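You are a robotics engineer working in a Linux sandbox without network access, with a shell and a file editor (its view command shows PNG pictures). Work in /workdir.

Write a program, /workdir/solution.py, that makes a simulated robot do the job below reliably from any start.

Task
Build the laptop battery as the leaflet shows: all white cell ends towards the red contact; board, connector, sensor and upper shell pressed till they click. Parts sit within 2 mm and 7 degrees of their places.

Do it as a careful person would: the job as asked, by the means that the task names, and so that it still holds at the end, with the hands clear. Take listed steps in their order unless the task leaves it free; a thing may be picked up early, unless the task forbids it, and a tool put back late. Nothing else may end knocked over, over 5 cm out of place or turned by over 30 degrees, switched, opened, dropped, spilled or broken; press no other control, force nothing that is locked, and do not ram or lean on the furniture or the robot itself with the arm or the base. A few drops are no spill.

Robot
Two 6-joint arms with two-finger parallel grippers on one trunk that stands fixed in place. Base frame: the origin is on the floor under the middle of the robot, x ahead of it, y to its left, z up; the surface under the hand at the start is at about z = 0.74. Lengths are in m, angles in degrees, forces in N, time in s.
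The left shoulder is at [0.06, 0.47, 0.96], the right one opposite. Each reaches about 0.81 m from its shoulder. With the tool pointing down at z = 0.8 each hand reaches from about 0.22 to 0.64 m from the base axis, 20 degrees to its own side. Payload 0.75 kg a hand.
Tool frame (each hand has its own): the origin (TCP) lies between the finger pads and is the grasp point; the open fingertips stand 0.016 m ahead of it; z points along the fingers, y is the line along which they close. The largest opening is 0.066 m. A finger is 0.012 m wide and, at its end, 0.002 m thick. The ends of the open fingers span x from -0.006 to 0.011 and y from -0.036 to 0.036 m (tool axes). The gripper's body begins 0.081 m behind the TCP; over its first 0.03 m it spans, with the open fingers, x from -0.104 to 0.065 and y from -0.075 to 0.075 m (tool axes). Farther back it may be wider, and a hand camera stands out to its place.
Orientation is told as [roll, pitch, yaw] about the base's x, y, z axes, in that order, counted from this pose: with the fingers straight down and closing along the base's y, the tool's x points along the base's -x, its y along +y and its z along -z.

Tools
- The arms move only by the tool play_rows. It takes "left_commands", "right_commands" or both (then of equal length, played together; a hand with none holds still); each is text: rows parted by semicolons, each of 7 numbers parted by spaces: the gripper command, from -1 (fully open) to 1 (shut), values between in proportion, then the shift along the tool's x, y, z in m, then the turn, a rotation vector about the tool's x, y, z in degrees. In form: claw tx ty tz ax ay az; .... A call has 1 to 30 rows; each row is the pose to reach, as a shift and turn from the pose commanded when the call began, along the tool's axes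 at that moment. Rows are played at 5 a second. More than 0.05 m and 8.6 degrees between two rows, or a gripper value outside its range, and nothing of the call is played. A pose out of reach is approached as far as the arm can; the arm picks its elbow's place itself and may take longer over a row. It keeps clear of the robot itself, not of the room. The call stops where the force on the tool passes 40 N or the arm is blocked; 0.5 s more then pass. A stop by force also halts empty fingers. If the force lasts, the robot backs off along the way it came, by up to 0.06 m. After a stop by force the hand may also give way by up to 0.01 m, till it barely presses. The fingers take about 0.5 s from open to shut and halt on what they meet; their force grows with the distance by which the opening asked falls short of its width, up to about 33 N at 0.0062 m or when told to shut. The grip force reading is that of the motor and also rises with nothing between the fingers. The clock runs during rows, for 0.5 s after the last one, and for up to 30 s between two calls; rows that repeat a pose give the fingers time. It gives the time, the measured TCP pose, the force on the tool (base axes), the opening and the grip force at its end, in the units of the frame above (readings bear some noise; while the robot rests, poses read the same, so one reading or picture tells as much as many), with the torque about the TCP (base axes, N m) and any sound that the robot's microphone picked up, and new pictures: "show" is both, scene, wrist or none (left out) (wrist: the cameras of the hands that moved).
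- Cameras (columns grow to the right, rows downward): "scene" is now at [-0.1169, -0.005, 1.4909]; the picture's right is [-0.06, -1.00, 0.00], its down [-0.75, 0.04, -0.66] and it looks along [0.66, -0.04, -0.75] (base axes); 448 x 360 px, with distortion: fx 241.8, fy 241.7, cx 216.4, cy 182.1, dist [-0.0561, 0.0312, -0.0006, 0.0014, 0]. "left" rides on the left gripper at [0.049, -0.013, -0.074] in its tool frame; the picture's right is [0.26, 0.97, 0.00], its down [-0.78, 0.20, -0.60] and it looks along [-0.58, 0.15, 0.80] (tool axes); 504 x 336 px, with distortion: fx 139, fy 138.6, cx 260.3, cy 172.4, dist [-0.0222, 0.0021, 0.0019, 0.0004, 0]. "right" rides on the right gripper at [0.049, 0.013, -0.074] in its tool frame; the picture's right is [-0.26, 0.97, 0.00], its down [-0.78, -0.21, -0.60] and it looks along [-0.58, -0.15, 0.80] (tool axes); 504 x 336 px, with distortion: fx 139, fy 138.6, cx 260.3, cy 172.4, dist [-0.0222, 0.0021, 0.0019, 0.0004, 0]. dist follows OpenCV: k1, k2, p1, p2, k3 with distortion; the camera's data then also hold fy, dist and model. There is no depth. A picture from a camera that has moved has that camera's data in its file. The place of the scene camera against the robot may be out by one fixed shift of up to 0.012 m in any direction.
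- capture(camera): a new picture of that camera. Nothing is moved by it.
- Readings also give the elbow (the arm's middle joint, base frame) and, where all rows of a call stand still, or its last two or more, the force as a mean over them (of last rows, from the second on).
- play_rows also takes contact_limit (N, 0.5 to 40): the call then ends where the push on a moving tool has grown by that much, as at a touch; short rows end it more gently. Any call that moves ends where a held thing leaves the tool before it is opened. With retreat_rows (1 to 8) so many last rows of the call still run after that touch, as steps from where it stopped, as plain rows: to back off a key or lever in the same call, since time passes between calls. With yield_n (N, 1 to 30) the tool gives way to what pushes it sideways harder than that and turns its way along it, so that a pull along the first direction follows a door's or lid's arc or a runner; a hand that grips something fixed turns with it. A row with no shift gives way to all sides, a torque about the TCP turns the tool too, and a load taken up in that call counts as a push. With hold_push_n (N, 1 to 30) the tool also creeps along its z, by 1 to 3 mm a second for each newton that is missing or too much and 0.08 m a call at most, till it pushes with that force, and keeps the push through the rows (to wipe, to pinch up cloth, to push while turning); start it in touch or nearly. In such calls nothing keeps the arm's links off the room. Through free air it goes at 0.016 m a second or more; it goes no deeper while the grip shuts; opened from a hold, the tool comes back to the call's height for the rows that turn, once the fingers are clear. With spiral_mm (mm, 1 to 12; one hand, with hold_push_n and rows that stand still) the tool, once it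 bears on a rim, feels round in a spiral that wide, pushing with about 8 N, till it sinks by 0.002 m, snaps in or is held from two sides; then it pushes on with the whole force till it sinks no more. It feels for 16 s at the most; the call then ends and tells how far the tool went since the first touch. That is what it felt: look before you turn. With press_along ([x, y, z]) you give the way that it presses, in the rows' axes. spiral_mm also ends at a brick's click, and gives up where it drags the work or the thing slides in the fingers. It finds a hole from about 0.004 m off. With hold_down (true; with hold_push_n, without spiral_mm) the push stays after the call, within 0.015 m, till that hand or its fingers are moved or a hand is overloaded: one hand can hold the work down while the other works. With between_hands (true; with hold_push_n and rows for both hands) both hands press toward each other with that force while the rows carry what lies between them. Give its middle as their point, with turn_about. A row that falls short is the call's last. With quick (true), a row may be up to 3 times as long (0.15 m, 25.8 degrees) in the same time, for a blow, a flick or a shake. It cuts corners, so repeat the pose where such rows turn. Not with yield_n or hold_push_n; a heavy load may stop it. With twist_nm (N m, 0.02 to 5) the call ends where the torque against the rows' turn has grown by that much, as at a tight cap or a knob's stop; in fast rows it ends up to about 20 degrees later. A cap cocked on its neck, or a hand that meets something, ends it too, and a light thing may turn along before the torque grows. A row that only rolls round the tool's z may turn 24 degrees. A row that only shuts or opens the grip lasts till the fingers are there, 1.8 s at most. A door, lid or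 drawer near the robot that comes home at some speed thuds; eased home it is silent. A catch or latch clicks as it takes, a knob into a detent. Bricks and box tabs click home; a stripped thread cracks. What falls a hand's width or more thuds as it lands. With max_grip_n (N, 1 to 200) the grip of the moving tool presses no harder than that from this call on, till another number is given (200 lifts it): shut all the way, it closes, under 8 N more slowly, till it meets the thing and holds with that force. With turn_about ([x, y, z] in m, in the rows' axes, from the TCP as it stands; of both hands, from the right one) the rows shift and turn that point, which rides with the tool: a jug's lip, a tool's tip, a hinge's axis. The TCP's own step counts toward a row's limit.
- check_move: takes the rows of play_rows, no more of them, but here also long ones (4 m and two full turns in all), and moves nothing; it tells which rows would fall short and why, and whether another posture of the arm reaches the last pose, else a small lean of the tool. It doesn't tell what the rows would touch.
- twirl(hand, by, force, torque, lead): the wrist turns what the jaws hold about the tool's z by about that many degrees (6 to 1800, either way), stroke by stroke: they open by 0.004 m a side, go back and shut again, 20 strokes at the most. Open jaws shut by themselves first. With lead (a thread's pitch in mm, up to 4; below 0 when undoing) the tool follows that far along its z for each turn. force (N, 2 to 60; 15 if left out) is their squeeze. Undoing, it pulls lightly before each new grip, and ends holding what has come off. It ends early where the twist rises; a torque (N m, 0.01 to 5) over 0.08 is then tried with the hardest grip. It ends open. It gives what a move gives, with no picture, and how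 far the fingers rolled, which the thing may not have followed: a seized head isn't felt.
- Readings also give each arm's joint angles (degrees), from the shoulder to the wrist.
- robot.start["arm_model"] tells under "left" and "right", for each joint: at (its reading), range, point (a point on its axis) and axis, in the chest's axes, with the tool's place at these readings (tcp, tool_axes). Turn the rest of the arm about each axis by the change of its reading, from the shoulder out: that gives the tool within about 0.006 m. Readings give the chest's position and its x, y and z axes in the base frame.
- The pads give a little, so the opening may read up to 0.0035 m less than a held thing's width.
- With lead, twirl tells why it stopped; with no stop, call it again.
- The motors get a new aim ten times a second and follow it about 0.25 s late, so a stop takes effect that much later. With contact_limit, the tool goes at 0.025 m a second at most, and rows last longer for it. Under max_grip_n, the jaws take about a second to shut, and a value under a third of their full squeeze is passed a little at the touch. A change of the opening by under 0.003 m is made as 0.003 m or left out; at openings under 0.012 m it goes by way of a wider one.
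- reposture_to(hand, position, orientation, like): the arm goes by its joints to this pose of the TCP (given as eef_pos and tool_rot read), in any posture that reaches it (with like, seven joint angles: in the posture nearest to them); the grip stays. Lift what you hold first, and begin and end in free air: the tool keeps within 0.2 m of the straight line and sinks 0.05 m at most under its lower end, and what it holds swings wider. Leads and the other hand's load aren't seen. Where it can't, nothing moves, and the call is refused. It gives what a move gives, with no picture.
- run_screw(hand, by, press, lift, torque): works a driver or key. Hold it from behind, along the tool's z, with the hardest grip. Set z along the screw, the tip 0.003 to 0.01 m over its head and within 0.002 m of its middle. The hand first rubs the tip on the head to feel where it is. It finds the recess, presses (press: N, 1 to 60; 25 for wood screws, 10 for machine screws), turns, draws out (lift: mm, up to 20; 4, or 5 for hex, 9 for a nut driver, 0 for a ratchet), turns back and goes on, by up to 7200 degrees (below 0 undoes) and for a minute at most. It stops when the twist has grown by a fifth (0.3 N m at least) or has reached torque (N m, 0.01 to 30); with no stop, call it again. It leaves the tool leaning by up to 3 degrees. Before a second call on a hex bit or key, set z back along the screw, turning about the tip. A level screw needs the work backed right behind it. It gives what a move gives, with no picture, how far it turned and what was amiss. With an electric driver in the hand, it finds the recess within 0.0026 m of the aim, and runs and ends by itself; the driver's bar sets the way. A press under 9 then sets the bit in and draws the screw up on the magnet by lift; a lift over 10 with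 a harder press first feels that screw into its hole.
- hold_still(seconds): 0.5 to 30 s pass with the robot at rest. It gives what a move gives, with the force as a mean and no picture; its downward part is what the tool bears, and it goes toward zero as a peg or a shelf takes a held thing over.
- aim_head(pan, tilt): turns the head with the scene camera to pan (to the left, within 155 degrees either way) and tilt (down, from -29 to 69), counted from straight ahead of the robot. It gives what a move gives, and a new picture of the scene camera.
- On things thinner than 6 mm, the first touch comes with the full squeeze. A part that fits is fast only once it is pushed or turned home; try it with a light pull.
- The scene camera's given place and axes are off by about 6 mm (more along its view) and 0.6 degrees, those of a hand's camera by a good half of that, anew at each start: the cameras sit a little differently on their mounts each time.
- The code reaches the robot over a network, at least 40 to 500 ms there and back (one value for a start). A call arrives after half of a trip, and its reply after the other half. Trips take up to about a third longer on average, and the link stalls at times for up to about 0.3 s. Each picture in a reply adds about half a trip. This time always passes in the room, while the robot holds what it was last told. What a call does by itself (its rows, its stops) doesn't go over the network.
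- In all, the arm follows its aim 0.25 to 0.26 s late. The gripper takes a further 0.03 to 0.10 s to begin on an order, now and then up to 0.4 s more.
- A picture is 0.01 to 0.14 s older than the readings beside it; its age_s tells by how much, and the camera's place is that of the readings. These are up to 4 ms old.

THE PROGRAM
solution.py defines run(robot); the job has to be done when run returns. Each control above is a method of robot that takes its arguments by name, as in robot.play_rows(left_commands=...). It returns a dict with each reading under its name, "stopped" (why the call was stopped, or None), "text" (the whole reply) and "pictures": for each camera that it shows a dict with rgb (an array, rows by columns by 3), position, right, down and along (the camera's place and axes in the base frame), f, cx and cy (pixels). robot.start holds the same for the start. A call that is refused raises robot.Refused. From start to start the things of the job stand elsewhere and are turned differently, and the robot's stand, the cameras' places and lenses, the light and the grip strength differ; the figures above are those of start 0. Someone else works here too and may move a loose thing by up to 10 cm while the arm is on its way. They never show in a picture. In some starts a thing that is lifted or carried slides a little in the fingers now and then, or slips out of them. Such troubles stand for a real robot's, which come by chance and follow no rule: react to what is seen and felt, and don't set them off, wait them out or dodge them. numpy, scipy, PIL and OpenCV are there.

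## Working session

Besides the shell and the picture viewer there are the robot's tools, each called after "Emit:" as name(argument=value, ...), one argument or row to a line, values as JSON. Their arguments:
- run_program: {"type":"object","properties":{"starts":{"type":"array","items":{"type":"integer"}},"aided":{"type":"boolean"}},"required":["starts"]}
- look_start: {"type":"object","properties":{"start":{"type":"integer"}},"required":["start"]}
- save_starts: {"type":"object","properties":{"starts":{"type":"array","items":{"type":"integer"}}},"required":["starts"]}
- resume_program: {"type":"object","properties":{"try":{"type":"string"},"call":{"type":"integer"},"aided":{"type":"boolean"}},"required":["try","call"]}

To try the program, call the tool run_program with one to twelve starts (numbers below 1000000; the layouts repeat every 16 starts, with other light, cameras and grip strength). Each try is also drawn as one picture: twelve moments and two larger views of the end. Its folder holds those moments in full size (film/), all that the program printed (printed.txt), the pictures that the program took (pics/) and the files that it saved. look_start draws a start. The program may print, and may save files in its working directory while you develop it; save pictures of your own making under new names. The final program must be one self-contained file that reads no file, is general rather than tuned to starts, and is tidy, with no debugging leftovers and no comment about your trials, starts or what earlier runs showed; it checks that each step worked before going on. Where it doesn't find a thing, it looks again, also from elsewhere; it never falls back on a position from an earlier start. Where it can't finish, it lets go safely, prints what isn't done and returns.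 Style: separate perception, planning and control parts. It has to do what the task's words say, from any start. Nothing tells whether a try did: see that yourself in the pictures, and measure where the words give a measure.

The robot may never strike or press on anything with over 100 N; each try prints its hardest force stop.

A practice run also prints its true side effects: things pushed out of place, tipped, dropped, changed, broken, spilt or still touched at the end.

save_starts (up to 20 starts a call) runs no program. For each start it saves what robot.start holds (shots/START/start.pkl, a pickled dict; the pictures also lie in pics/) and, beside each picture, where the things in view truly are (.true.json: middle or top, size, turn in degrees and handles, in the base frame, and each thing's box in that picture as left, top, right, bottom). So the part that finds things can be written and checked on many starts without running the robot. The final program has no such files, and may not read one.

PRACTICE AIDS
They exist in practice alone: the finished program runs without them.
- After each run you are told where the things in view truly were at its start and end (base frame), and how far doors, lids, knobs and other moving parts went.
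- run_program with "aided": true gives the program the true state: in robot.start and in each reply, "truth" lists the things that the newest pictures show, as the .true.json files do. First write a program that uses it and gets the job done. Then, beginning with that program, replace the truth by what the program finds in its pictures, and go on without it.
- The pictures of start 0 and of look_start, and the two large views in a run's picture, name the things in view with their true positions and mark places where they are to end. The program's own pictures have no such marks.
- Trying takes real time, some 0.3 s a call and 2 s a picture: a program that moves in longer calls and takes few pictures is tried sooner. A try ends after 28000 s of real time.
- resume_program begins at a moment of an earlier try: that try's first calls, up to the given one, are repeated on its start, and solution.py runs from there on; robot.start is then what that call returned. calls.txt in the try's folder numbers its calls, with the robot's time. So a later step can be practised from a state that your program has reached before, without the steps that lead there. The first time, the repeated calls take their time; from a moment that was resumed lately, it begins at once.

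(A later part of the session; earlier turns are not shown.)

```bash
cd /workdir; for f in runs/029_*/log.txt; do echo == $f; grep -v "fit \|truth" $f | awk '/=== STEP/{s=$5} /pop|MEND|STOPPED|TROUBLE|CAME|SHORT|ANCHOR| pull /{print "  s"s" "$0}' | cut -c1-170; done; wc -l src/*
```

```text
== runs/029_start184/log.txt
  s6 [386 808] TROUBLE the fingers have not got the heat sensor
  s6 [388 811] pull right [617.4 -180.7 758.7] [0.5 0.0 -0.8] [-36.0 17.3 -0.0]
  s6 [396 827] pull right [628.4 -189.9 758.2] [0.5 0.1 -0.8] [-56.7 27.5 -0.0]
  s6 [442 907] TROUBLE the heat sensor is not where it was seen
  s6 [468 996] TROUBLE the fingers have not got the heat sensor
== runs/029_start186/log.txt
  s1 [111 265] STOPPED stopped in row 5 (left hand): the held thing left the tool; the commanded pose is now the measured one
  s1 [111 265] TROUBLE the left arm was stopped
  s2 [197 443] STOPPED stopped in row 2 (left hand): the force on the tool passed its limit at 40 N (the readings are from after the stop); the commanded pose is now the 
  s2 [197 443] TROUBLE the left arm was stopped
  s5 [451 860] CAME ALONG 0 0
  s13 [815 1464] pull left [644.7 148.9 765.8] [0.5 0.0 -0.8] [-40.0 0.0 -0.0]
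== runs/029_start188/log.txt
  s5 [226 545] TROUBLE the connector is not where it was seen
== runs/029_start189/log.txt
  s8 [437 825] STOPPED stopped in row 16 (right hand): the held thing left the tool; the commanded pose is now the measured one
  s8 [437 825] TROUBLE the right arm was stopped
== runs/029_start191/log.txt
  s9 [410 807] TROUBLE the battery cell is not where it was seen
  s9 [423 837] STOPPED stopped in row 7 (left hand): the held thing left the tool; the commanded pose is now the measured one
  s9 [423 837] TROUBLE the left arm was stopped
== runs/029_start192/log.txt
  s4 [182 435] TROUBLE the fingers have not got the control board
  s4 [245 545] TROUBLE the control board does not find its slot
  s6 [374 800] pull right [671.1 -161.9 758.0] [0.6 0.0 -0.8] [-51.3 -36.5 -0.0]
  s13 [695 1472] TROUBLE the fingers have not got the upper battery shell
  s13 [897 1854] TROUBLE the upper battery shell is not in its place
  s13 [1012 2259] TROUBLE the upper battery shell is not where it was seen
  s13 [1037 2346] TROUBLE the upper battery shell is not where it was seen
== runs/029_start193/log.txt
  s4 [268 552] TROUBLE the fingers have not got the control board
  s4 [279 574] TROUBLE the fingers have not got the control board
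  s4 [281 577] pull right [593.2 -170.0 770.5] [0.4 0.2 -0.9] [29.9 55.5 -0.0]
  s4 [288 593] pull right [585.7 -156.9 771.0] [0.3 0.3 -0.9] [9.8 38.8 -0.0]
== runs/029_start196/log.txt
== runs/029_start197/log.txt
  s5 [286 594] STOPPED stopped in row 3 (right hand): the held thing left the tool; the commanded pose is now the measured one
  s5 [286 594] TROUBLE the right arm was stopped
  s6 [403 803] TROUBLE the fingers do not get to the heat sensor
  s12 [613 1196] TROUBLE the battery cell is not where it was seen
== runs/029_start211/log.txt
  s4 [174 386] pull right [662.2 -168.1 757.6] [0.4 0.1 -0.9] [-25.9 -2.7 -0.0]
  s4 [175 391] pull right [665.0 -152.9 757.9] [0.5 0.1 -0.8] [-26.0 -1.1 -0.0]
  s4 [208 444] TROUBLE the fingers have not got the control board
  s4 [210 448] pull right [598.9 -95.3 759.8] [0.6 0.2 -0.8] [63.0 -2.2 -0.0]
== runs/029_start226/log.txt
  s10 [521 1042] STOPPED stopped in row 6 (left hand): the held thing left the tool; the commanded pose is now the measured one
  s10 [521 1042] TROUBLE the left arm was stopped
  s10 [535 1072] TROUBLE the left hand has touched something
  s11 [585 1164] pull right [644.6 -67.1 767.0] [0.6 0.3 -0.8] [-40.0 -1.5 -0.0]
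  s13 [668 1369] TROUBLE the fingers do not get to the upper battery shell
== runs/029_start235/log.txt
  s6 [369 813] pull right [333.2 -255.0 759.9] [0.0 -0.1 -1.0] [17.4 -19.3 -0.0]
  s6 [377 829] pull right [328.9 -291.1 760.4] [0.0 0.0 -1.0] [23.3 11.5 -0.0]
  s6 [384 840] pull right [326.5 -282.4 759.9] [0.0 0.0 -1.0] [25.9 2.3 -0.0]
  s11 [636 1328] TROUBLE the fingers do not get to the battery cell
  s11 [673 1410] STOPPED stopped in row 11 (left hand): the held thing left the tool; the commanded pose is now the measured one
  s11 [673 1410] TROUBLE the left arm was stopped
   179 src/a_geom.py
   179 src/b_models.py
   275 src/c_fit.py
   283 src/d_detect.py
   365 src/d_find.py
   144 src/e_kin.py
   497 src/f_plan.py
   163 src/g_arm.py
   307 src/h_handle.py
   277 src/i_fit.py
   145 src/j_job.py
  2814 total
```

```bash
cd /workdir; sed -n '/STEP 13/,$p' runs/029_start192/log.txt | grep -v "fit \|truth\|window" | cut -c1-200 | sed -n '1,200p' | awk 'NR>30'; ls runs/029_start192 | head -20; tail -30 runs/029_start192/printed.txt | cut -c1-250; cat dev/whole.py
```

```text
[754 1580] creep [2.1 -1.1 3.7]
[755 1582] creep [2.2 -0.5 5.4]
[759 1596] review upper battery shell [-5.1 -0.9 11.7 -4.7 -1.0 3.7] True
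[759 1596] plan upper battery shell 1.0 (right,False) [445.1 -39.0 764.2]
[766 1622] at the grasp right [-0.8 -1.8 -1.9]
[768 1626] gap 55.6 of 56.0
[770 1629] plan upper battery shell 0.6 (right,False) [448.8 -31.7 799.9]
[781 1647] lid hover [-0.9 0.9 7.3 -2.0 0.9 10.6 -1.0 1.2 11.3 -2.2 1.1 14.7]
[782 1648] lid corner [-0.2 2.2 6.2 0.2 2.1 11.1 -0.3 2.0 10.7 0.1 1.9 15.6]
[783 1650] lid drawn [3.1 4.2 5.9 5.2 4.2 11.1 2.9 3.6 10.5 5.0 3.5 15.7]
[784 1652] lid edge [3.4 4.0 6.6 5.2 4.0 9.5 3.2 3.5 11.3 5.0 3.5 14.2]
[785 1654] lid folded [2.8 4.6 8.6 5.4 4.5 11.0 2.8 3.9 9.7 5.3 3.9 12.1]
[786 1655] lid seen [2.7 4.6 19.1 1.9 4.0 2.4 2.7 4.8 19.3 1.9 4.2 2.6]
[787 1657] press 6 reads 22 [-0.1 -0.2 -0.1]
[788 1659] press 8 reads 21 [-0.0 -0.2 -0.2]
[789 1660] press 10 reads 22 [-0.1 -0.3 -0.3]
[790 1661] press 12 reads 26 [-0.1 -0.6 -0.3]
[791 1662] press 14 reads 28 [0.1 -0.7 -0.3]
[792 1664] press 16 reads 30 [0.6 -0.6 -0.6]
[793 1665] press 18 reads 31 [0.7 -0.6 -1.4]
[794 1666] press 20 reads 23 [-0.9 -3.0 -8.4]
[794 1666] lid pressed [3.3 1.2 12.8 -0.5 0.1 -9.6 3.3 2.3 14.1 -0.5 1.2 -8.3]
[800 1674] lid hover [-2.8 -2.8 2.0 -2.5 -2.8 3.9 -2.9 -2.9 5.6 -2.6 -2.9 7.5]
[801 1676] lid corner [0.0 -1.4 0.7 0.2 -1.4 2.9 -0.1 -1.5 4.8 0.1 -1.5 6.9]
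[802 1678] lid drawn [3.0 4.0 -0.7 4.2 3.9 4.1 2.8 3.6 3.8 4.0 3.6 8.6]
[803 1679] lid edge [2.6 3.5 0.0 3.8 3.4 2.9 2.4 3.1 4.6 3.6 3.1 7.5]
[804 1681] lid folded [2.7 3.2 2.0 1.4 3.2 5.0 2.7 3.5 2.9 1.4 3.5 5.9]
[805 1682] lid seen [4.5 2.3 5.2 -0.6 2.2 2.7 4.5 3.6 6.2 -0.6 3.5 3.7]
[806 1685] press 6 reads 17 [-0.2 -0.6 -0.1]
[807 1686] press 8 reads 22 [-0.5 -0.8 -0.1]
[808 1687] press 10 reads 21 [-0.3 -1.1 -0.3]
[809 1688] press 12 reads 21 [-0.4 -1.3 -0.5]
[810 1690] press 14 reads 22 [-0.6 -1.6 -2.3]
[811 1691] press 16 reads 21 [-2.2 -2.2 -4.1]
[812 1692] press 18 reads 26 [-2.2 -2.3 -4.3]
[813 1694] press 20 reads 30 [-2.3 -2.3 -4.5]
[814 1695] press 22 reads 28 [-3.3 -3.8 -8.2]
[814 1695] lid pressed [5.4 -2.5 0.8 -8.6 -3.3 -11.2 5.3 1.1 3.0 -8.8 0.3 -9.0]
[820 1704] lid hover [-2.3 -2.9 -0.8 -3.5 -2.9 0.9 -2.4 -2.6 2.9 -3.6 -2.6 4.5]
[821 1705] lid corner [-5.5 -5.4 -5.5 -4.5 -5.4 -5.3 -5.6 -5.6 -1.9 -4.6 -5.6 -1.7]
[822 1707] lid drawn [2.0 -0.7 -3.3 0.9 -0.7 -0.9 1.8 -0.5 0.6 0.8 -0.5 3.0]
[823 1708] lid edge [1.6 -2.5 -3.7 2.6 -2.5 -4.1 1.4 -2.7 0.4 2.5 -2.7 -0.0]
[824 1710] lid folded [1.4 -1.5 -1.5 1.6 -1.5 -3.0 1.4 -1.6 -1.1 1.6 -1.6 -2.6]
[825 1712] lid seen [8.3 -3.6 12.8 -8.1 -5.9 -15.2 8.2 0.5 12.3 -8.2 -1.9 -15.6]
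[826 1714] press 6 reads 17 [-0.0 -0.4 -0.7]
[827 1716] press 8 reads 14 [-0.1 -0.5 -1.0]
[828 1717] press 10 reads 17 [-0.2 -0.5 -1.1]
[829 1718] press 12 reads 18 [-0.2 -0.6 -1.1]
[830 1719] press 14 reads 23 [-0.2 -0.5 -1.2]
[831 1721] press 16 reads 22 [-0.3 -0.6 -1.4]
[832 1722] press 18 reads 23 [-0.3 -0.7 -1.5]
[833 1723] press 20 reads 27 [-0.2 -0.9 -1.8]
[834 1724] press 22 reads 33 [-0.1 -1.0 -1.9]
[835 1726] press 24 reads 31 [-0.1 -1.0 -2.1]
[836 1727] press 26 reads 31 [-0.1 -1.2 -2.2]
[836 1727] lid pressed [11.9 -5.0 14.1 -11.9 -9.6 -24.0 11.5 1.3 15.8 -12.3 -3.2 -22.2]
[841 1734] lid hover [-0.2 -1.8 3.7 -0.6 -1.8 6.5 -0.3 -1.7 7.5 -0.7 -1.7 10.3]
[842 1736] lid corner [-1.7 -3.8 -5.1 -3.7 -3.8 -4.2 -1.8 -3.3 -1.3 -3.8 -3.3 -0.4]
[843 1737] lid drawn [-1.0 -2.1 -4.5 -1.3 -2.1 -2.5 -1.1 -2.0 -0.5 -1.4 -2.0 1.5]
[844 1739] lid edge [-1.5 0.8 -3.7 -1.2 0.8 -4.1 -1.7 0.8 0.3 -1.3 0.8 -0.1]
[845 1740] lid folded [-1.8 0.6 -2.5 -3.2 0.6 -2.5 -1.8 0.9 -2.2 -3.2 0.9 -2.1]
[846 1742] lid seen [-0.1 -0.2 9.3 -5.5 -1.5 -14.2 -0.2 1.2 9.8 -5.5 -0.1 -13.7]
[847 1744] press 6 reads 12 [-1.1 -0.8 -0.4]
[848 1746] press 8 reads 19 [-0.9 -1.1 -0.6]
[849 1747] press 10 reads 16 [-1.2 -1.6 -0.7]
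[850 1748] press 12 reads 18 [-1.6 -2.1 -0.8]
[851 1750] press 14 reads 22 [-2.2 -2.7 -1.4]
[852 1751] press 16 reads 23 [-2.4 -3.1 -1.8]
[853 1752] press 18 reads 24 [-3.0 -3.9 -2.1]
[854 1754] press 20 reads 23 [-3.2 -5.0 -4.4]
[854 1754] lid pressed [1.5 -5.8 8.8 -14.2 -9.0 -25.1 1.3 -1.5 10.9 -14.4 -4.7 -23.0]
[859 1761] lid hover [-1.4 -0.0 4.1 -1.7 -0.0 7.0 -1.6 -0.0 8.0 -1.8 -0.0 10.9]
[860 1763] lid corner [-3.1 -4.3 -5.4 -4.4 -4.3 -6.3 -3.3 -3.9 -1.7 -4.5 -4.0 -2.6]
[861 1765] lid drawn [-0.3 2.8 -3.1 -0.3 2.8 -0.9 -0.4 2.8 0.7 -0.4 2.8 3.0]
[862 1766] lid edge [-0.2 2.3 -3.5 -1.2 2.3 -3.8 -0.4 2.6 0.6 -1.4 2.6 0.3]
[863 1768] lid folded [-1.7 -0.5 -3.4 -4.7 -0.5 -6.2 -1.7 0.3 -3.1 -4.7 0.2 -5.8]
[864 1770] lid seen [-0.7 0.4 15.2 -8.3 -4.2 -29.3 -0.7 2.4 15.5 -8.3 -2.2 -29.0]
[865 1772] press 6 reads 12 [-0.4 -1.1 -1.0]
[866 1774] press 8 reads 17 [-0.5 -1.1 -1.3]
[867 1775] press 10 reads 17 [-0.4 -1.5 -1.8]
[868 1776] press 12 reads 17 [-0.6 -1.8 -1.9]
[869 1777] press 14 reads 22 [-0.7 -2.0 -2.2]
[870 1778] press 16 reads 20 [-0.6 -2.4 -2.5]
[871 1780] press 18 reads 22 [-0.7 -2.5 -2.6]
[872 1781] press 20 reads 25 [-0.7 -2.6 -2.9]
[873 1782] press 22 reads 28 [-1.2 -3.1 -3.2]
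[874 1784] press 24 reads 29 [-1.4 -3.1 -3.3]
[875 1785] press 26 reads 31 [-1.5 -3.4 -3.5]
[875 1785] lid pressed [6.8 -3.6 16.8 -20.0 -13.4 -43.1 6.1 4.5 21.0 -20.7 -5.4 -39.0]
[882 1800] creep [0.9 -0.8 0.2]
[883 1802] creep [0.1 -1.2 -0.2]
[884 1803] creep [0.5 -0.2 0.7]
[890 1821] creep [-0.1 -0.4 2.0]
[891 1822] creep [-0.7 -0.7 -0.0]
[897 1854] review upper battery shell [0.0 0.0 2.0 0.0 0.0 2.0] False
[897 1854] TROUBLE the upper battery shell is not in its place
[910 1896] creep [-1.6 -0.1 -0.6]
[913 1902] found upper battery shell (-0.58,344,70,748) (-0.93,714,-276,748) (-0.93,766,-50,748) (-1,764,-165,748) (-1.01,767,-45,748)
[933 1972] found upper battery shell (-0.25,435,74,759) (-0.26,763,-268,748) (-0.42,699,-285,748) (-0.53,759,75,748) (-0.56,767,110,748)
[954 2042] found upper battery shell (0.07,476,5,759) (-0.31,751,-14,748) (-0.34,409,94,759) (-0.46,701,-218,748) (-0.69,756,-7,748)
[972 2108] found upper battery shell (-0.26,477,79,759) (-0.3,782,112,748) (-0.88,766,-3,748) (-0.9,702,94,748) (-0.92,761,73,748)
[992 2181] found upper battery shell (-0.45,476,74,750) (-0.64,761,-145,748) (-0.64,763,-268,748) (-0.69,708,-43,748) (-0.8,702,-74,748)
[1011 2247] found upper battery shell (0.21,476,8,759) (-0.21,404,96,759) (-0.48,706,-73,748) (-0.5,709,-251,748) (-0.95,781,74,748)
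[1011 2247] plan upper battery shell 2.9 (left,False) [475.5 7.5 758.6]
[1012 2259] TROUBLE the upper battery shell is not where it was seen
[1036 2336] found upper battery shell (0.12,499,11,748) (-0.32,421,95,759) (-0.85,763,4,748) (-0.87,769,65,748) (-0.88,701,-65,748)
[1036 2336] plan upper battery shell 3.9 (left,False) [499.1 10.5 747.5]
[1037 2346] TROUBLE the upper battery shell is not where it was seen
[1039 2353] OUT OF TIME
[1039 2353] real 2998 cpu 259
calls.pkl
calls.txt
cases.pkl
film
film.png
fit
log.txt
pics
printed.txt
solution.py
st
out of time
# whole.py RUN fit ids... : whole pictures with the fitted part (magenta) and its start (green)
import sys
from cases import *
run=sys.argv[1]; ids=list(map(int,sys.argv[2:])); ims=[]
for c in cases(run):
    if c['fit'] in ids:
        v=view_of(c,c['views'][-1]); k=KINDS[c['kind']]; z=-1.3
        M=np.array([[z,0,655],[0,z,436]])
        im=cv2.warpAffine(v.rgb.clip(0,255).astype(np.uint8)[:,:,::-1],M,(655,436),flags=cv2.INTER_CUBIC); im=((im/255.)**.7*255).astype(np.uint8)
        draw(im,M,v,[(k.shape,c['start'])],v.hand,(0,255,0)); draw(im,M,v,[(k.shape,c['T'])],v.hand)
        cv2.putText(im,c['name'],(3,13),0,.45,(0,255,255),1); ims.append(im)
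while len(ims)%2: ims.append(ims[0]*0)
cv2.imwrite('/workdir/v/a.png',np.vstack([np.hstack(ims[i:i+2]) for i in range(0,len(ims),2)]))
```

```bash
cd /workdir; cat src/h_handle.py
```

```text
# ======================================================================================
# Control: looking round, and handling parts
# ======================================================================================

class Rig:
    """Both arms and the bench, with the moves through free air and the looks at the table."""

    def __init__(self, robot):
        self.robot, self.bench, self.ear = robot, Bench(), Ear()
        self.arms = [Arm(robot, side, self.ear) for side in ("left", "right")]
        self.arms[1].other, self.arms[0].other = self.arms
        self.planner = Planner(self.bench, self.arms)

    def travel(self, arm, goal, **how):
        if not self.planner.crowded(goal):
            return arm.run(self.planner.route(arm, goal), **how)
        above = self.planner.raised(arm, arm.calibration.posture(goal), 100)
        arm.run(self.planner.route(arm, arm.calibration.tool(above)))
        return arm.creep(goal, **how)

    def descend(self, arm, goal, **how):
        return arm.creep(goal, **how) if self.planner.crowded(goal) else arm.move(goal, 15, **how)

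    @staticmethod
    def parked(arm):
        return pointing([300, 380 * arm.sign, 1000], -30 * arm.sign)

    def park(self, arm):
        if distance(arm.tool, self.parked(arm))[0] > 40:
            self.travel(arm, self.parked(arm))

    def make_way(self, arm):
        self.park(arm.other)

    def scene(self):
        return View(self.robot.capture(camera="scene")["pictures"]["scene"])

    def get_ready(self):
        """Find the lower shell, learn how the hands and their cameras truly sit, and find the parts."""
        bench = self.bench
        for arm in self.arms:
            self.park(arm)
        scene = self.scene()
        score, bench.shell = find_shell(scene)
        for pan in 0, 25, -25:
            if score < 0.6:
                scene = View(self.robot.aim_head(pan=pan, tilt=52)["pictures"]["scene"])
                score, bench.shell = find_shell(scene)
        if score < 0.6:
            raise Trouble("the lower shell is not to be seen")
        scene.rgb *= table_gain(scene, bench.shell)
        views = []
        for arm in self.arms:
            wide = self.look_over(arm)
            arm.gain = np.median([table_gain(view, bench.shell) for view in wide], 0)
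            for view in wide:
                view.rgb *= arm.gain
            views += wide + self.calibrate(arm)
            self.park(arm)
        bench.take_stock([view.arm.place(view) for view in views] + [scene], KINDS, True)

    def look_over(self, arm, count=0):
        """Pictures of one half of the table from high up, each time from other places."""
        spots, back, yaw = ((320, 400), (480, 400), (470, 170), (320, 90)), 35 * (count % 2), (0, 35, -35)[count % 3]
        return [self.travel(arm, pointing([x - back, y * arm.sign, 950], yaw), show=True) for x, y in spots]

    def calibrate(self, arm):
        views = []
        for seed in range(3):
            fresh = []
            for goal, opening in zip(self.planner.sights(arm, seed), (OPEN, OPEN, 36, OPEN, 36)):
                arm.opening = opening
                fresh.append(self.travel(arm, goal, show=True))
            calibrate_camera(arm, fresh[:4])
            views = fresh + views
            if self.bench.calibrate(arm, views) < 0.25:
                note("calibrated", arm.side, arm.calibration.x[:15])  #dev
                return views
        raise Trouble("the %s hand's camera does not make out the lower shell" % arm.side)

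    def search(self, kind, count):
        """Look closely where a part was last seen and, if that is not known or has not helped, over the whole table."""
        bench, views, spots = self.bench, [], self.bench.last_seen.get(kind, [])[:1]
        everywhere = count > 0 or not spots
        for arm in self.arms:
            goals = [goal for spot in spots for goal in self.planner.closer_sights(arm, spot)]
            if goals or everywhere:
                self.make_way(arm)
                arm.opening = OPEN
                views += [self.travel(arm, goal, show=True) for goal in goals]
                views += self.look_over(arm, count) if everywhere else []
                self.park(arm)
        scene = self.scene()
        scene.rgb *= table_gain(scene, bench.shell)
        bench.take_stock(views + [scene], [kind], count % 2 == 0 and not spots)

    def look_at_shell(self, count=0):
        """Pictures of the lower shell from close by; the hands take turns at it, the nearer one first."""
        arm, views = self.arms[(count + int(self.bench.shell[1, 3] < 0)) % 2], []
        self.make_way(arm)
        arm.opening = OPEN
        for goal in self.planner.sights(arm, count)[1:4]:
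            views.append(self.travel(arm, goal, show=True))
            self.bench.register(views[-1])
        return views

    def inspect(self):
        """Strike off the seated parts that are not to be seen from any side, and tell whether all are there."""
        missing = [part for part in self.bench.parts if part.place is not None and part.kind not in CONTACTS]
        for count in range(4):
            missing = missing and self.bench.unseen(missing, self.look_at_shell(count))
        for part in missing:
            self.bench.lose(part)
        return not missing


class Handler:
    """Picks parts up, passes them on and sets them down. A step ends early, with nothing amiss,
    where a closer look shows that it has to be planned anew."""

    ROUGH, NEAR = np.array([6, 6, 4, 5, 5, 7.0]), np.array([2, 2, 2, 1.5, 1.5, 2])
    SLIPPED = np.array([1.5, 0.3, 1.0, 2, 3.5, 1.2])

    def __init__(self, rig):
        self.rig, self.bench, self.planner = rig, rig.bench, rig.planner

    def watch(self, part, view, spread=SLIPPED):
        """See that a part is still in the hand, and how."""
        if part.dropped:
            raise Trouble("the %s has slipped out" % part.kind.name)
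        self.bench.locate_held(part, view, spread)

    def sight(self, part, views, spread):
        if not self.bench.locate(part, views, spread):
            self.bench.lose(part)
            raise Trouble("the %s is not where it was seen" % part.kind.name)

    def close_on(self, part, grasp):
        """The last of the way to a part, and the grip."""
        arm, goal = grasp.arm, part.lying @ grasp.tool
        part.tries, part.shaky = part.tries + 1, True
        arm.settle(drawn_back(goal, 11), 1.0)
        arm.move(goal, 5, free=False)
        arm.settle(goal, 1.2, tries=2, free=False)
        miss = arm.miss(goal)
        note("at the grasp", arm.side, miss)  #dev
        if np.linalg.norm(miss) > 4.5:
            arm.mishaps += [goal] if np.linalg.norm(miss) > 8 and not part.holder else []
            raise Trouble("the fingers do not get to the %s" % part.kind.name)
        if miss[2] < -0.8 and not part.holder:
            arm.relax()
        arm.grip(0, 5)
        note("gap %.1f of %.1f" % (arm.gap, grasp.width))  #dev
        if not max(0.45 * grasp.width, grasp.width - 4) < arm.gap < grasp.width + 0.5:
            raise Trouble("the fingers have not got the %s" % part.kind.name)
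        part.grasped(arm, grasp.width)

    def look_for_pins(self, part, arm):
        """Look at the connector from the side till it is plain which edge has the pins."""
        for goal in self.planner.side_sights(arm, part):
            if part.undecided:
                arm.opening = OPEN
                self.sight(part, [self.rig.travel(arm, goal, show=True)], self.ROUGH)

    def come_to(self, part, grasp):
        """Bring the open fingers up to a part, and tell whether the grasp still fits it."""
        arm, planned = grasp.arm, part.lying
        if part.kind is CONNECTOR and part.undecided:
            self.look_for_pins(part, arm)
            if distance(planned, part.lying)[1] > 25:
                return False
        arm.opening = max(spread_for(grasp.width), 30)
        views = [self.rig.travel(arm, drawn_back(part.lying @ grasp.tool, 45), show=True)]
        self.sight(part, views, self.ROUGH)
        tips = apply(part.lying @ grasp.tool, finger_cloud(arm.opening))
        for other in self.bench.parts:
            if other is not part and other.place is None and clearance(tips, [(other.kind.solid, other.lying)]) < 8:
                self.bench.locate(other, views, self.ROUGH / 2)
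        if distance(planned, part.lying)[1] > 25 or np.isinf(
                self.planner.stand_cost(arm, part.lying @ grasp.tool[None], spread_for(grasp.width), part, 0.3)[0]):
            return False
        arm.opening, planned = spread_for(grasp.width), part.lying
        views.append(self.rig.descend(arm, drawn_back(planned @ grasp.tool, 15), show=True))
        self.sight(part, views, self.NEAR)
        return distance(planned, part.lying)[1] < 25

    def pick(self, part, grasp):
        if part.tries > 4:
            self.bench.lose(part)
            raise Trouble("the %s cannot be picked up" % part.kind.name)
        part.tries += 1
        self.planner.tried.append(part.lying @ grasp.tool)
        self.rig.make_way(grasp.arm)
        if self.come_to(part, grasp):
            self.close_on(part, grasp)
        self.planner.tried.pop()
        if part.holder:
            self.lift(part)

    def lift(self, part):
        if self.bench.in_shell(part) and part.pose[2, 3] < TABLE_Z + 30 and not self.draw_out(part, 10):
            self.let_go(part)
            raise Trouble("the %s is stuck in the lower shell" % part.kind.name)
        self.watch(part, part.holder.move(shift(0, 0, 24) @ part.holder.tool, 8, show=True))

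    def draw_out(self, part, rise):
        """Lift a part straight off the light lower shell. If that is seen to come along, lower it and
        lift in another way. False if the part does not come free."""
        arm, shell = part.holder, self.bench.shell
        arm.relax()
        start, middle = arm.tool, pose(shell[:3, :3], part.pose[:3, 3])
        if rise < 1.5 or part.kind in (CELL, LID):
            return True
        for pitch, yaw in (0, 0), (0, 2), (0, -2), (6, 0), (-6, 0):
            lifted = about(middle, [0, 0, rise, pitch, 0, yaw]) @ start
            if not self.bench.shell_lifted(arm.bear(lifted, 0.2 * shell[:3, 0], 4, show=True)):
                return True
            note("CAME ALONG", pitch, yaw)  #dev
            arm.move(start, 2, free=False)
        return False

    def hand_over(self, part, giving, taking):
        giver, taker, planned = giving.arm, taking.arm, part.in_hand
        self.rig.park(taker)
        self.watch(part, self.rig.travel(giver, self.planner.meeting(giving, taking) @ giving.tool, show=True))
        if np.greater(distance(planned, part.in_hand), (3, 8)).any():
            return
        part.lying, taker.opening = part.pose, max(spread_for(taking.width), 30)
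        self.rig.travel(taker, drawn_back(part.lying @ taking.tool, 70))
        views = []
        for way, spread in (38, [2.5, 3, 1, 1.5, 1.5, 1.5]), (13, [1.5, 1.5, 0.6, 1.2, 1.2, 1.2]):
            views.append(taker.move(drawn_back(part.lying @ taking.tool, way), 15, show=True))
            self.bench.locate_offered(part, views, spread)
            if distance(planned, part.in_hand)[1] > 45:
                return taker.move(drawn_back(taker.tool, 60))
            taker.opening = spread_for(taking.width)
        part.regrasps += 1
        self.close_on(part, taking)
        giver.grip(spread_for(giving.width))
        giver.move(drawn_back(giver.tool, 55), 12)
        self.rig.park(giver)
        self.watch(part, taker.grip(0, 0, show=True))

    def let_go(self, part):
        """Ease off without lifting, open the fingers, draw them off and see where the part stays."""
        arm = part.holder
        with contextlib.suppress(Trouble):
            if part.kind is CELL:
                arm.relax()
            else:
                arm.bear(arm.tool, -1.5 * Z, 1)
        part.released()
        arm.grip(loosened(part.kind, part.width))
        arm.move(drawn_back(arm.tool, 12), 4, free=False)
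        arm.opening = max(arm.opening, 30)
        return arm.move(drawn_back(arm.tool, 16), 8, show=True)

    def set_down(self, part, taking=None):
        arm = part.holder
        spot = self.planner.stopover(part, Grasp(arm, inv(part.in_hand), part.width), taking)[1]
        if spot is None:
            raise Trouble("there is no room for the %s" % part.kind.name)
        self.rig.make_way(arm)
        self.watch(part, self.rig.travel(arm, shift(0, 0, 22) @ spot @ inv(part.in_hand), show=True))
        spot = min((spot @ twin for twin in part.kind.twins), key=lambda T: distance(T, part.pose)[1])
        arm.move(shift(0, 0, 4) @ spot @ inv(part.in_hand), 8)
        arm.bear(spot @ inv(part.in_hand), -2.5 * Z, 4)
        part.regrasps += 1
        self.sight(part, [self.let_go(part)], self.NEAR)

    def touch(self, arm, tool):
        """Bring shut fingertips down on something, and give the pose in which they bear on it."""
        arm.settle(shift(0, 0, 7) @ tool, 1.0)
        for depth in 1.5, 4, 7:
            arm.move(shift(0, 0, -depth) @ tool, 3, free=False)
            if arm.miss(shift(0, 0, -depth) @ tool)[2] < -1.2:
                break
        return arm.tool

    def lift_off(self, arm):
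        arm.relax()
        arm.move(shift(0, 0, 14) @ arm.tool, 5, free=False)
        arm.opening = 36
        return arm.move(drawn_back(arm.tool, 20), 10, show=True)

    def pull_nearer(self, part):
        """Hook the fingertips behind a part that is too far away to be gripped, and draw it nearer."""
        plan = not self.bench.in_shell(part) and self.planner.pull(part)
        if not plan:
            self.bench.lose(part)
            raise Trouble("the %s is out of reach" % part.kind.name)
        arm, tool, way, moved = plan
        note("pull", arm.side, tool[:3, 3], tool[:3, 2], way)  #dev
        self.rig.make_way(arm)
        planned, arm.opening = part.lying, 36
        self.sight(part, [self.rig.travel(arm, drawn_back(shift(0, 0, 12) @ tool, 35), show=True)], self.ROUGH)
        if np.greater(distance(planned, part.lying), (8, 10)).any():
            return
        tool, arm.opening = part.lying @ inv(planned) @ tool, 0
        self.rig.descend(arm, shift(0, 0, 12) @ tool)
        arm.settle(shift(0, 0, 9) @ tool, 1.5)
        arm.move(shift(0, 0, -3) @ tool, 3, free=False)
        arm.bear(shift(way - 4 * Z) @ tool, unit(way) - 0.5 * Z, 18)
        note("pulled", arm.miss(shift(way) @ tool))  #dev
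        part.lying, part.tries = moved, 0
        arm.move(shift(-4 * unit(way)) @ arm.tool, 2, free=False)
        self.sight(part, [self.lift_off(arm)], 1.5 * self.ROUGH)
```

```bash
cd /workdir; cat src/d_find.py
```

```text
# ======================================================================================
# Perception: what is known of the things on the table
# ======================================================================================

class Part:
    """One part: loose, held by an arm, or seated in the lower shell."""

    def __init__(self, kind, T):
        self.kind, self.lying = kind, T
        self.holder = self.in_hand = self.width = None
        self.place, self.confirmed, self.shaky = None, False, False
        self.tries = self.regrasps = self.presses = 0
        self.doubt()

    def doubt(self):
        """Leave it open which way round it is."""
        self.twins, self.evidence = self.kind.twins, np.zeros(len(self.kind.twins))

    @property
    def undecided(self):
        return len(self.twins) > 1 and np.ptp(self.evidence) < 6

    @property
    def pose(self):
        return self.holder.tool @ self.in_hand if self.holder else self.lying

    @property
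    def grip(self):
        """How far along it from its middle it is held."""
        return (inv(self.in_hand) @ TIP)[1, 3]

    def levelled(self):
        """Its pose if it lies flat."""
        T = self.lying
        if self.kind is CELL:
            turned = swing(T[:3, 1], unit(T[:3, 1] * (1, 1, 0)))
        else:
            up = T[:3, np.abs(T[2, :3]).argmax()]
            turned = swing(up * np.sign(up[2]), Z)
        return about(shift(T[:3, 3]), to_vector(turned)) @ T

    def at_rest(self):
        """Its pose, no deeper in the table than a hand may be out; contacts and the upper shell never lie askew."""
        kind, T = self.kind, self.levelled() if self.kind in (*CONTACTS, LID) else self.lying
        low = T[2, 3] - (kind.half[0] if kind is CELL else kind.half[np.abs(T[2, :3]).argmax()])
        return shift(max(TABLE_Z - 1.3 - low, 0) * Z) @ T

    def toppled(self):
        """How it would lie after falling to either side, if it stands on a narrow side; or how
        it would stand after tipping up on one, if it lies on its face."""
        T, half = self.at_rest(), self.kind.half
        if self.kind in (CELL, LID):
            return []
        if abs(T[2, 0]) > 0.5:
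            rise = half[2] - self.kind.height(T)
            return [about(shift(T[:3, 3]), np.r_[rise * Z, to_vector(swing(T[:3, 2], Z))[3:]]) @ T]
        height, across = self.kind.height(T), unit(T[:3, 0] * (1, 1, 0))
        foot = shift(T[:3, 3] - height * Z)
        return [about(foot @ shift(k * half[0] * across), np.r_[0, 0, 0, 90 * k * np.cross(Z, across)]) @ T for k in (-1, 1)]

    def reframe(self, spin):
        """Give the part other axes, as one of its symmetries allows."""
        self.lying = self.lying @ spin
        if self.holder:
            self.in_hand = self.in_hand @ spin

    def grasped(self, arm, width):
        """The shutting fingers bring the part in line with themselves."""
        T = inv(arm.tool) @ self.lying
        axes = T[:3, :3]
        if self.kind is CELL:
            across = unit(Y - axes[:, 1] * axes[1, 1])
        else:
            across = axes[:, np.abs(axes[1]).argmax()]
        T = about(shift(T[:3, 3]), to_vector(swing(across * np.sign(across[1]), Y))) @ T
        T[1, 3] = 0
        self.holder, self.in_hand, self.width, self.confirmed = arm, T, width, True
        self.tries = self.presses = 0

    def released(self):
        self.lying, self.holder, self.shaky = self.pose, None, True

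    @property
    def dropped(self):
        return self.holder.gap < (SHUT if self.kind is BOARD else 0.45 * self.width)


class Sighting(collections.namedtuple("Sighting", "kind pose share agreement twins evidence")):
    """A fitted pose, how well tones and edges bear it out, and which other ways round the part may be."""

    @property
    def seen(self):
        if self.kind is LID:
            return self.agreement > 0.3
        if self.kind is BRIDGE:
            return self.share + 6 * self.agreement > 1.9
        return self.share > 0.15 or self.share > -0.3 and self.agreement > 0.15

    @property
    def glaring(self):
        """The dark contact is shiny: on its rest it may show by its edges alone."""
        return self.kind is MINUS and self.pose[2, 3] > TABLE_Z + 11 and self.agreement > 0.18 and self.share > -0.8

    @property
    def score(self):
        return self.share + 2 * self.agreement


def calibrate_camera(arm, views):
    """Find how the camera truly sits on the hand, from the fingers in its pictures."""
    def sight(view):
        return view, lambda x: fingers(view.pose @ inv(arm.mount @ from_vector(x)), view.gap), ()

    fit = Fit([sight(view) for view in views], [3, 3, 9, 0.35, 0.35, 0.35]).search().search((1.6, 0.8), 300).refine()
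    trace_fit("mount " + arm.side, fit)  #dev
    arm.mount = arm.mount @ from_vector(fit.x)


class Bench:
    """The lower shell in its nest, which all positions are told against, the parts and the rest."""

    def __init__(self):
        self.shell, self.play, self.clutter = None, np.zeros(3), None
        self.parts, self.decoys, self.last_seen, self.handled = [], [], {}, set()

    def seat(self, place):
        return self.shell @ place

    def seat_part(self, part, place):
        part.place, part.lying = place, self.seat(place)

    def nest(self, play):
        return self.shell @ from_vector([play[0], play[1], 0, 0, 0, play[2]])

    @property
    def fixture(self):
        return [(SHELL, self.shell), (NEST, self.nest(self.play))]

    def over_shell(self, points):
        return (np.abs(apply(inv(self.shell), points)[..., :2]) < (36, 125)).all(-1)

    def in_shell(self, part):
        return self.over_shell(part.pose[:3, 3])

    def flat_pose(self, part):
        """How a part lies if it lies flat on the table or a rest; None where the ground is uneven."""
        T, cloud, clutter = part.levelled(), part.kind.cloud, self.clutter
        if self.in_shell(part) or clearance(apply(T, cloud), self.fixture) < 0:
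            return None
        on_table = clutter.at(clutter.ground, apply(T, cloud)).max() < TABLE_Z + 2.5
        on_rest = clutter.at(clutter.ground, apply(T, 0.4 * cloud)).min() > TABLE_Z + 5
        T[2, 3] = TABLE_Z + REST_HEIGHT * on_rest + part.kind.height(T)
        return T if on_table or on_rest else None

    def solids(self, but=None):
        """What stands in the way of a hand; the shell is told in full for a part that lies in it."""
        fine = but and not but.holder and self.in_shell(but)
        shell = self.fixture if fine else [(SHELL_SOLID, self.shell)]
        return shell + [(TRUNK, UPRIGHT)] + [(part.kind.solid, part.lying) for part in self.parts
                                             if part is not but and not part.holder]

    def around(self, view, but=None):
        """The bodies that may hide something in a hand's picture, or lie behind it."""
        return view.hand + [(part.kind.shape, part.pose) for part in self.parts if part is not but]

    def liking(self, kind, laid_out, points, on_rest):
        """How likely a part is at some points: near the shell, but in it only if it has been in a hand;
        near where it was; and contacts on their rest."""
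        def beyond(spot, radius):
            return (np.linalg.norm((points - spot)[..., :2], axis=-1) - radius).clip(0) / 200

        lost = [beyond(spot, 120).clip(max=0.3) for spot in self.last_seen.get(kind, [])]
        return (0.4 * on_rest * (laid_out and kind in CONTACTS) - 0.6 * self.over_shell(points) * (kind not in self.handled)
                - beyond(self.shell[:3, 3], 370) - (np.min(lost, 0) if lost else 0))

    def candidates(self, survey, kind, laid_out):
        """Scores and poses for the missing parts of a kind, the best first. What has been mistaken for one counts less."""
        missing, liking = len(kind.places) - len(self.of_kind(kind)), functools.partial(self.liking, kind, laid_out)
        found = [(score - 0.2 * sum(k is kind and distance(T, D)[0] < 15 for k, D in self.decoys), T)
                 for mark in kind.marks[:1 if laid_out else 2] if missing
                 for score, T in survey.find(kind, mark, missing + 5, liking)]
        return sorted(found, key=lambda one: -one[0])

    def take_stock(self, views, kinds, laid_out):
        """Find the parts that are missing in the list, as they are laid out or as they may have fallen.
        The contacts are laid out close together."""
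        listed = [(part.kind.shape, part.pose) for part in self.parts]
        if laid_out:
            survey = Survey(views, listed + [(SHELL_SOLID, self.shell)])
        else:
            survey = Survey(views, [], listed + self.fixture) if LID in kinds else Survey(views, listed, self.fixture)
        found = {kind: self.candidates(survey, kind, laid_out) for kind in kinds}
        if found.keys() >= {*CONTACTS}:
            hub = np.median([T[:3, 3] for kind in CONTACTS for _, T in found[kind][:len(kind.places)]], 0)
            for kind in CONTACTS:
                found[kind].sort(key=lambda one: 0.5 * (np.linalg.norm(one[1][:3, 3] - hub) > 95) - one[0])
        for kind in kinds:
            note("found", kind.name, [(round(s, 2), *T[:3, 3].round()) for s, T in found[kind][:len(kind.places) + 4]])  #dev
            for score, T in found[kind]:
                taken = [one for one in self.parts if one.kind is kind or one.confirmed and {kind, one.kind} < {*CONTACTS}]
                if (score > 0.1 and len(self.of_kind(kind)) < len(kind.places)
                        and all(distance(T, one.pose)[0] > 14 for one in taken)):
                    self.parts.append(Part(kind, T))
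                    self.parts[-1].confirmed, self.parts[-1].shaky = score > 0.75, not laid_out
        self.clutter = self.clutter or survey.clutter(self.solids())

    def unseen(self, parts, views):
        """Those of some seated parts whose colour does not show in their places."""
        def shown(part):
            half = part.kind.half
            top = apply(part.lying, level(np.linspace(-3, 3, 7), np.linspace(-0.6, 0.6, 9) * half[1], half[2] - 1))
            return survey.plan(part.kind.marks[0].colour, top).mean(1).max()

        survey = Survey(views, [])
        note("inspect", [(part.kind.name[:7], round(shown(part), 2)) for part in parts])  #dev
        return [part for part in parts if shown(part) < 0.1]

    def of_kind(self, kind):
        return [part for part in self.parts if part.kind is kind]

    def calibrate(self, arm, views):
        """Calibrate an arm afresh by its pictures of the shell, the plainest first; give the share that do not fit."""
        arm.calibration, missed = Calibration(arm.chain), views
        for wide, least in (True, 0.33), (True, 0.3), (True, 0.25), (False, 0.2):
            missed = [view for view in missed if not self.register(view, wide, least)]
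        return len(missed) / len(views)

    def fit_shell(self, view, wide=False):
        """Fit the shell and its nest to a hand's picture; the first six numbers tell how far out the arm is."""
        tool, doubt = view.arm.place(view).tool, view.arm.calibration.doubt()

        def place(x):
            back = about(tool, -doubt @ x[:6])
            return [(SHELL, back @ self.shell), (NEST, back @ self.nest(self.play + x[6:]))]

        fit = Fit([(view, place, self.around(view))], [1] * 6 + [0.3, 0.3, 0.1], reach=330.0 if wide else 240.0)
        if wide:
            fit.search((6.0, 3.0, 1.6), 4000)
        fit.search((1.6, 0.8), 300).refine()
        trace_fit("shell " + view.arm.side, fit)  #dev
        return fit

    def shell_lifted(self, view):
        return np.linalg.norm(self.fit_shell(view).x[:6]) > 3.3

    def register(self, view, wide=False, least=0.2):
        """Correct an arm's calibration by the shell in one of its pictures, and tell whether that fits well enough."""
        arm, fit = view.arm, self.fit_shell(view, wide)
        if fit.agreement < least or fit.length < 300:
            return False
        doubt = arm.calibration.doubt()
        found = np.linalg.solve(doubt, to_vector(inv(from_vector(-doubt @ fit.x[:6]))))
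        floor = np.linalg.inv(doubt) * 0.05
        covariance = np.linalg.inv(np.eye(6) + np.linalg.inv(4 * fit.covariance[:6, :6] + floor @ floor.T))
        arm.calibration.learn(found, covariance)
        self.play = (self.play + fit.x[6:]).clip(-1.5, 1.5)
        arm.place(view)
        return True

    def follow(self, part, views, spread, bodies):
        """Fit bodies(x, twin), of which the first is the part, and weigh which way round it is."""
        def fitted(twin, x=None):
            sights = [(view, lambda x: bodies(x, twin), self.around(view, part) + self.fixture)
                      for view in views]
            fit = Fit(sights, spread, x)
            (fit.search(swarm=600) if x is None else fit).refine()
            body, *beside = bodies(fit.x, twin)
            evidence, share = likeness(views[-1], body, beside + sights[-1][2], 0.7) or (0.0, 0.0)
            if part.kind is CONNECTOR:
                evidence = pins_seen(views[-1], body[1], beside + sights[-1][2])
            elif part.kind is LID:
                evidence = window_seen(views[-1], body[1], beside + sights[-1][2])
            elif part.kind is CELL:
                evidence = 600 * fit.agreement + 120 * share
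            return fit, body[1], evidence, share

        fits = [fitted(UPRIGHT)]
        fits += [fitted(twin, None if part.kind is CELL else fits[0][0].x) for twin in part.twins[1:]]
        evidence = part.evidence + [evidence for _, _, evidence, _ in fits]
        order = np.argsort(-evidence, kind="stable")
        order = order[evidence[order] > evidence.max() - 150]
        fit, T, _, share = fits[order[0]]
        tag = trace_tag()  #dev
        trace_fit("%s %s" % (tag, part.kind.name), fit, "share %.2f" % share, evidence - evidence.max())  #dev
        found = Sighting(part.kind, T, share, fit.agreement, inv(part.twins[order[0]]) @ part.twins[order], evidence[order])
        trace_case(self, part, views, spread, bodies, tag, T, found.seen)  #dev
        return found

    def locate(self, part, views, spread):
        """Fit a part that lies free to pictures of it, and tell whether it is there. Most likely it lies flat.
        It may have fallen over, and a long one may have been pushed along its length."""
        kind, outside, rough = part.kind, not self.in_shell(part), spread[0] > 5
        if kind is MINUS and outside:
            views = [without_rests(view) for view in views]
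        if kind is LID or kind in CONTACTS and outside:
            spread = np.minimum(spread, (20, 20, 2.5, 1, 1 if outside else 4, 20))

        def fitted(start, spread):
            return self.follow(part, views, spread, lambda x, twin: [
                (kind.shape, about(shift(start[:3, 3]), x) @ start @ twin)])

        start, flat = part.at_rest(), self.flat_pose(part)
        found = fitted(start, spread)
        if flat is not None:
            start, spread = flat, np.minimum(spread, (20, 20, 1.2, 1, 1, 20))
            level = fitted(start, spread)
            found = level if level.score > found.score - 0.2 else found
        if found.score < 1.7 and kind.half[1] > 30 and rough and (kind is LID or outside):
            step, count = min(0.4 * kind.half[1], 25), 3 if kind is LID else 2
            pushed = max((fitted(start @ shift(0, k * step, 0), spread) for k in range(-count, count + 1) if k),
                         key=lambda sighting: sighting.score)
            found = pushed if pushed.score > found.score + 0.2 and pushed.agreement > found.agreement else found
        for start in part.toppled() if outside and (part.shaky or rough) else ():
            fallen = fitted(start, (6, 6, 3, 1, 1, 10))
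            if fallen.share > 0.3 and fallen.agreement > found.agreement and fallen.score > found.score + 0.1:
                found = fallen
        seen = found.seen and (part.confirmed or found.score > min(1.5 * part.kind.plain, 0.6))
        seen = seen or outside and part.tries < 2 and found.glaring
        if seen:
            part.lying, part.twins, part.evidence, part.shaky = found.pose, found.twins, found.evidence, False
            part.lying = part.lying if self.in_shell(part) else part.at_rest()
            part.confirmed |= found.score > 1
        return seen

    def locate_held(self, part, view, spread):
        """Fit the way in which a part sits in the fingers; the spread is told at their tips."""
        def bodies(x, twin):
            return [(part.kind.shape, view.tool @ about(TIP, x) @ part.in_hand @ twin)]

        found = self.follow(part, [view], spread, bodies)
        part.in_hand, part.twins, part.evidence = inv(view.tool) @ found.pose, found.twins, found.evidence

    def locate_offered(self, part, views, spread):
        """Where the taking arm, by its own calibration, sees a part that the other hand holds;
        the spread is told along the taker's axes. A thin part seen edge-on fits in several places side by side."""
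        start, axes = part.lying, views[-1].tool[:3, :3]

        def fitted(aside):
            def bodies(x, twin):
                T = shift(aside * axes[:, 1]) @ about(pose(axes, start[:3, 3]), x[:6]) @ start
                held = inv(about(TIP, x[6:]) @ part.in_hand)
                return [(part.kind.shape, T @ twin)] + fingers(T @ held, part.holder.gap + 1)

            return self.follow(part, views, np.r_[spread, 0.7, 0.3, 0.7, 2, 2, 1], bodies)

        found = max(map(fitted, (0, -3, 3) if part.kind is BOARD else (0,)), key=lambda sighting: sighting.score)
        part.lying, part.twins, part.evidence = found.pose, found.twins, found.evidence
        part.in_hand = part.in_hand @ min(part.kind.twins, key=lambda twin: distance(start @ twin, part.lying)[1])

    def lose(self, part):
        """Strike a part from the list: it is not where or what it was thought to be."""
        if part.holder or part.confirmed:
            self.last_seen.setdefault(part.kind, []).insert(0, part.pose[:3, 3])
        if part.width:
            self.handled.add(part.kind)
        self.decoys += [] if part.holder else [(part.kind, part.lying)]
        self.parts.remove(part)
        part.holder = None

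    def offset(self, part, place):
        """How far the ends of a part are from where they belong: aside, along and up."""
        seat = self.seat(place)
        ends = np.outer((-1, 1), part.kind.half[1] * Y)
        offsets = [apply(inv(seat) @ part.pose @ spin, ends) - ends for spin in part.kind.alike[:2]]
        return min(offsets, key=np.linalg.norm)
```

```bash
cd /workdir; dev/py dev/whole.py 029_start192 326 327 336 337 339 350; cat src/j_job.py; grep -n "LID" src/b_models.py
```

```text
# ======================================================================================
# The job
# ======================================================================================

class Job:
    """Takes the steps of the leaflet in their order, each till its part is seen in place."""

    MOVES, SEARCHES, DEAR = 40, 7, 12.0

    def __init__(self, robot):
        self.rig = Rig(robot)
        self.bench, self.planner, self.hands = self.rig.bench, self.rig.planner, Fitter(self.rig)
        self.steps = [(kind, place) for kind in KINDS for place in kind.places]

    def done(self, place):
        return any(part.place is place for part in self.bench.parts)

    def loose(self, kind):
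        return [part for part in self.bench.parts if part.kind is kind and part.place is None]

    def fill(self, kind, place):
        searches = pulls = 0
        self.rig.ear.clicked = False
        for _ in range(self.MOVES):
            trace_move(self)  #dev
            try:
                parts = self.loose(kind)
                held = [part for part in parts if part.holder]
                started = [part for part in parts if not part.holder and self.hands.is_started(part, place)]
                if not parts:
                    if searches == self.SEARCHES:
                        return
                    searches += 1
                    self.rig.search(kind, searches - 1)
                elif started:
                    self.hands.press_home(started[0], place)
                else:
                    near = [part for part in parts if np.abs(self.bench.offset(part, place)).max() < 40]
                    plans = [(*self.planner.holds(part, place), part) for part in held or near or parts]
                    cost, series, part = min(plans, key=lambda plan: plan[0])
                    note("plan", kind.name, "%.1f" % cost, series and [(g.arm.side, g.in_air) for g in series], part.pose[:3, 3])  #dev
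                    if not held and (series is None or self.awkward(part, cost, pulls)):
                        pulls += 1
                        self.hands.pull_nearer(part)
                    else:
                        self.advance(part, place, series)
            except Trouble as trouble:
                note("TROUBLE", trouble)  #dev
                self.recover()
            if self.done(place):
                return

    def awkward(self, part, cost, pulls):
        """Whether a part is better shifted before it is picked up. A cell rolls, so that comes late for it."""
        if self.bench.in_shell(part):
            return False
        missed = part.tries > 3 and pulls < 6 and part.kind not in CONTACTS
        dear = cost > self.DEAR and pulls < 3
        return missed and dear if part.kind is CELL else missed or dear

    def advance(self, part, place, series):
        if not part.holder:
            self.hands.pick(part, series[0])
        elif series is None:
            self.hands.set_down(part)
        elif len(series) == 1:
            self.hands.put_in(part, place)
        elif series[1].in_air:
            self.hands.hand_over(part, *series[:2])
        else:
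            self.hands.set_down(part, series[1])

    def recover(self):
        """After trouble: notice what has been dropped, and get the hands clear of things, empty ones first."""
        for part in [part for part in self.bench.parts if part.holder and part.dropped]:
            self.bench.lose(part)
        held = [part for part in self.bench.parts if part.holder]
        for arm in self.rig.arms:
            if all(part.holder is not arm for part in held) and distance(arm.tool, self.rig.parked(arm))[0] > 40:
                with contextlib.suppress(Trouble):
                    arm.grip(min(arm.gap + 8, OPEN) if arm.gap > SHUT and arm.opening == 0 else arm.opening)
                    arm.move(drawn_back(arm.tool, 40), 8, free=False)
        for part in held:
            with contextlib.suppress(Trouble):
                self.hands.lift(part)

    def mend(self):
        """If a catch has been heard to let go, press again on the parts that have one, the nearest first."""
        ear, parts = self.rig.ear, [part for part in self.bench.parts if part.kind.catch and part.place is not None]
        spots = [(part, along) for part in parts for along in ((0, -30, 30) if part.kind is BOARD else (0,))]
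        spots.sort(key=lambda spot: np.linalg.norm(apply(spot[0].lying, spot[1] * Y) - ear.popped_at))
        for part, along in spots:
            if ear.caught < len(parts):
                note("MEND", part.kind.name, along)  #dev
                ear.clicked = False
                try:
                    self.hands.press_on(part, along)
                except Trouble:
                    self.recover()
                self.bench.seat_part(part, part.place)
        ear.caught = len(parts)

    def work(self):
        """Before the upper shell hides them, it is seen that all the parts are still in their places."""
        self.rig.get_ready()
        for _ in range(3):
            self.take_steps(self.steps[:-1])
            if self.rig.inspect():
                return self.take_steps(self.steps[-1:])
        raise Trouble("the parts do not stay in their places")

    def take_steps(self, steps):
        for kind, place in steps:
            if not self.done(place):
                trace_step(self, kind, place)  #dev
                self.fill(kind, place)
                if not self.done(place):
                    raise Trouble("the %s could not be fitted" % kind.name)
                self.mend()

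    def clear_away(self):
        """Set down what is still held, and take the hands away."""
        for _ in range(3):
            try:
                for part in [part for part in self.bench.parts if part.holder]:
                    self.hands.set_down(part)
                for arm in self.rig.arms:
                    self.rig.park(arm)
                return
            except Trouble:
                self.recover()


def run(robot):
    job = Job(robot)
    trace_start(job)  #dev
    try:
        job.work()
    except Exception as trouble:
        trace_error()  #dev
        print("Stopped: %s." % trouble)
    job.clear_away()
    left = [kind.name for kind, place in job.steps if not job.done(place)]
    print("Not done: %s." % ", ".join(left) if left else "The battery is built.")
    trace_end()  #dev
79:SHELL_SOLID = Shape().box((-28, 28), (-112, 112), (0, 11.1), GREY).box((-34, 39.5), (-128, 128), (0, 4.25), GREY)
175:LID = Kind("upper battery shell", lid_shape(), (28, 112, 7.5), [(0, 0, 0)],
179:KINDS = *CONTACTS, BOARD, CONNECTOR, SENSOR, CELL, LID
```

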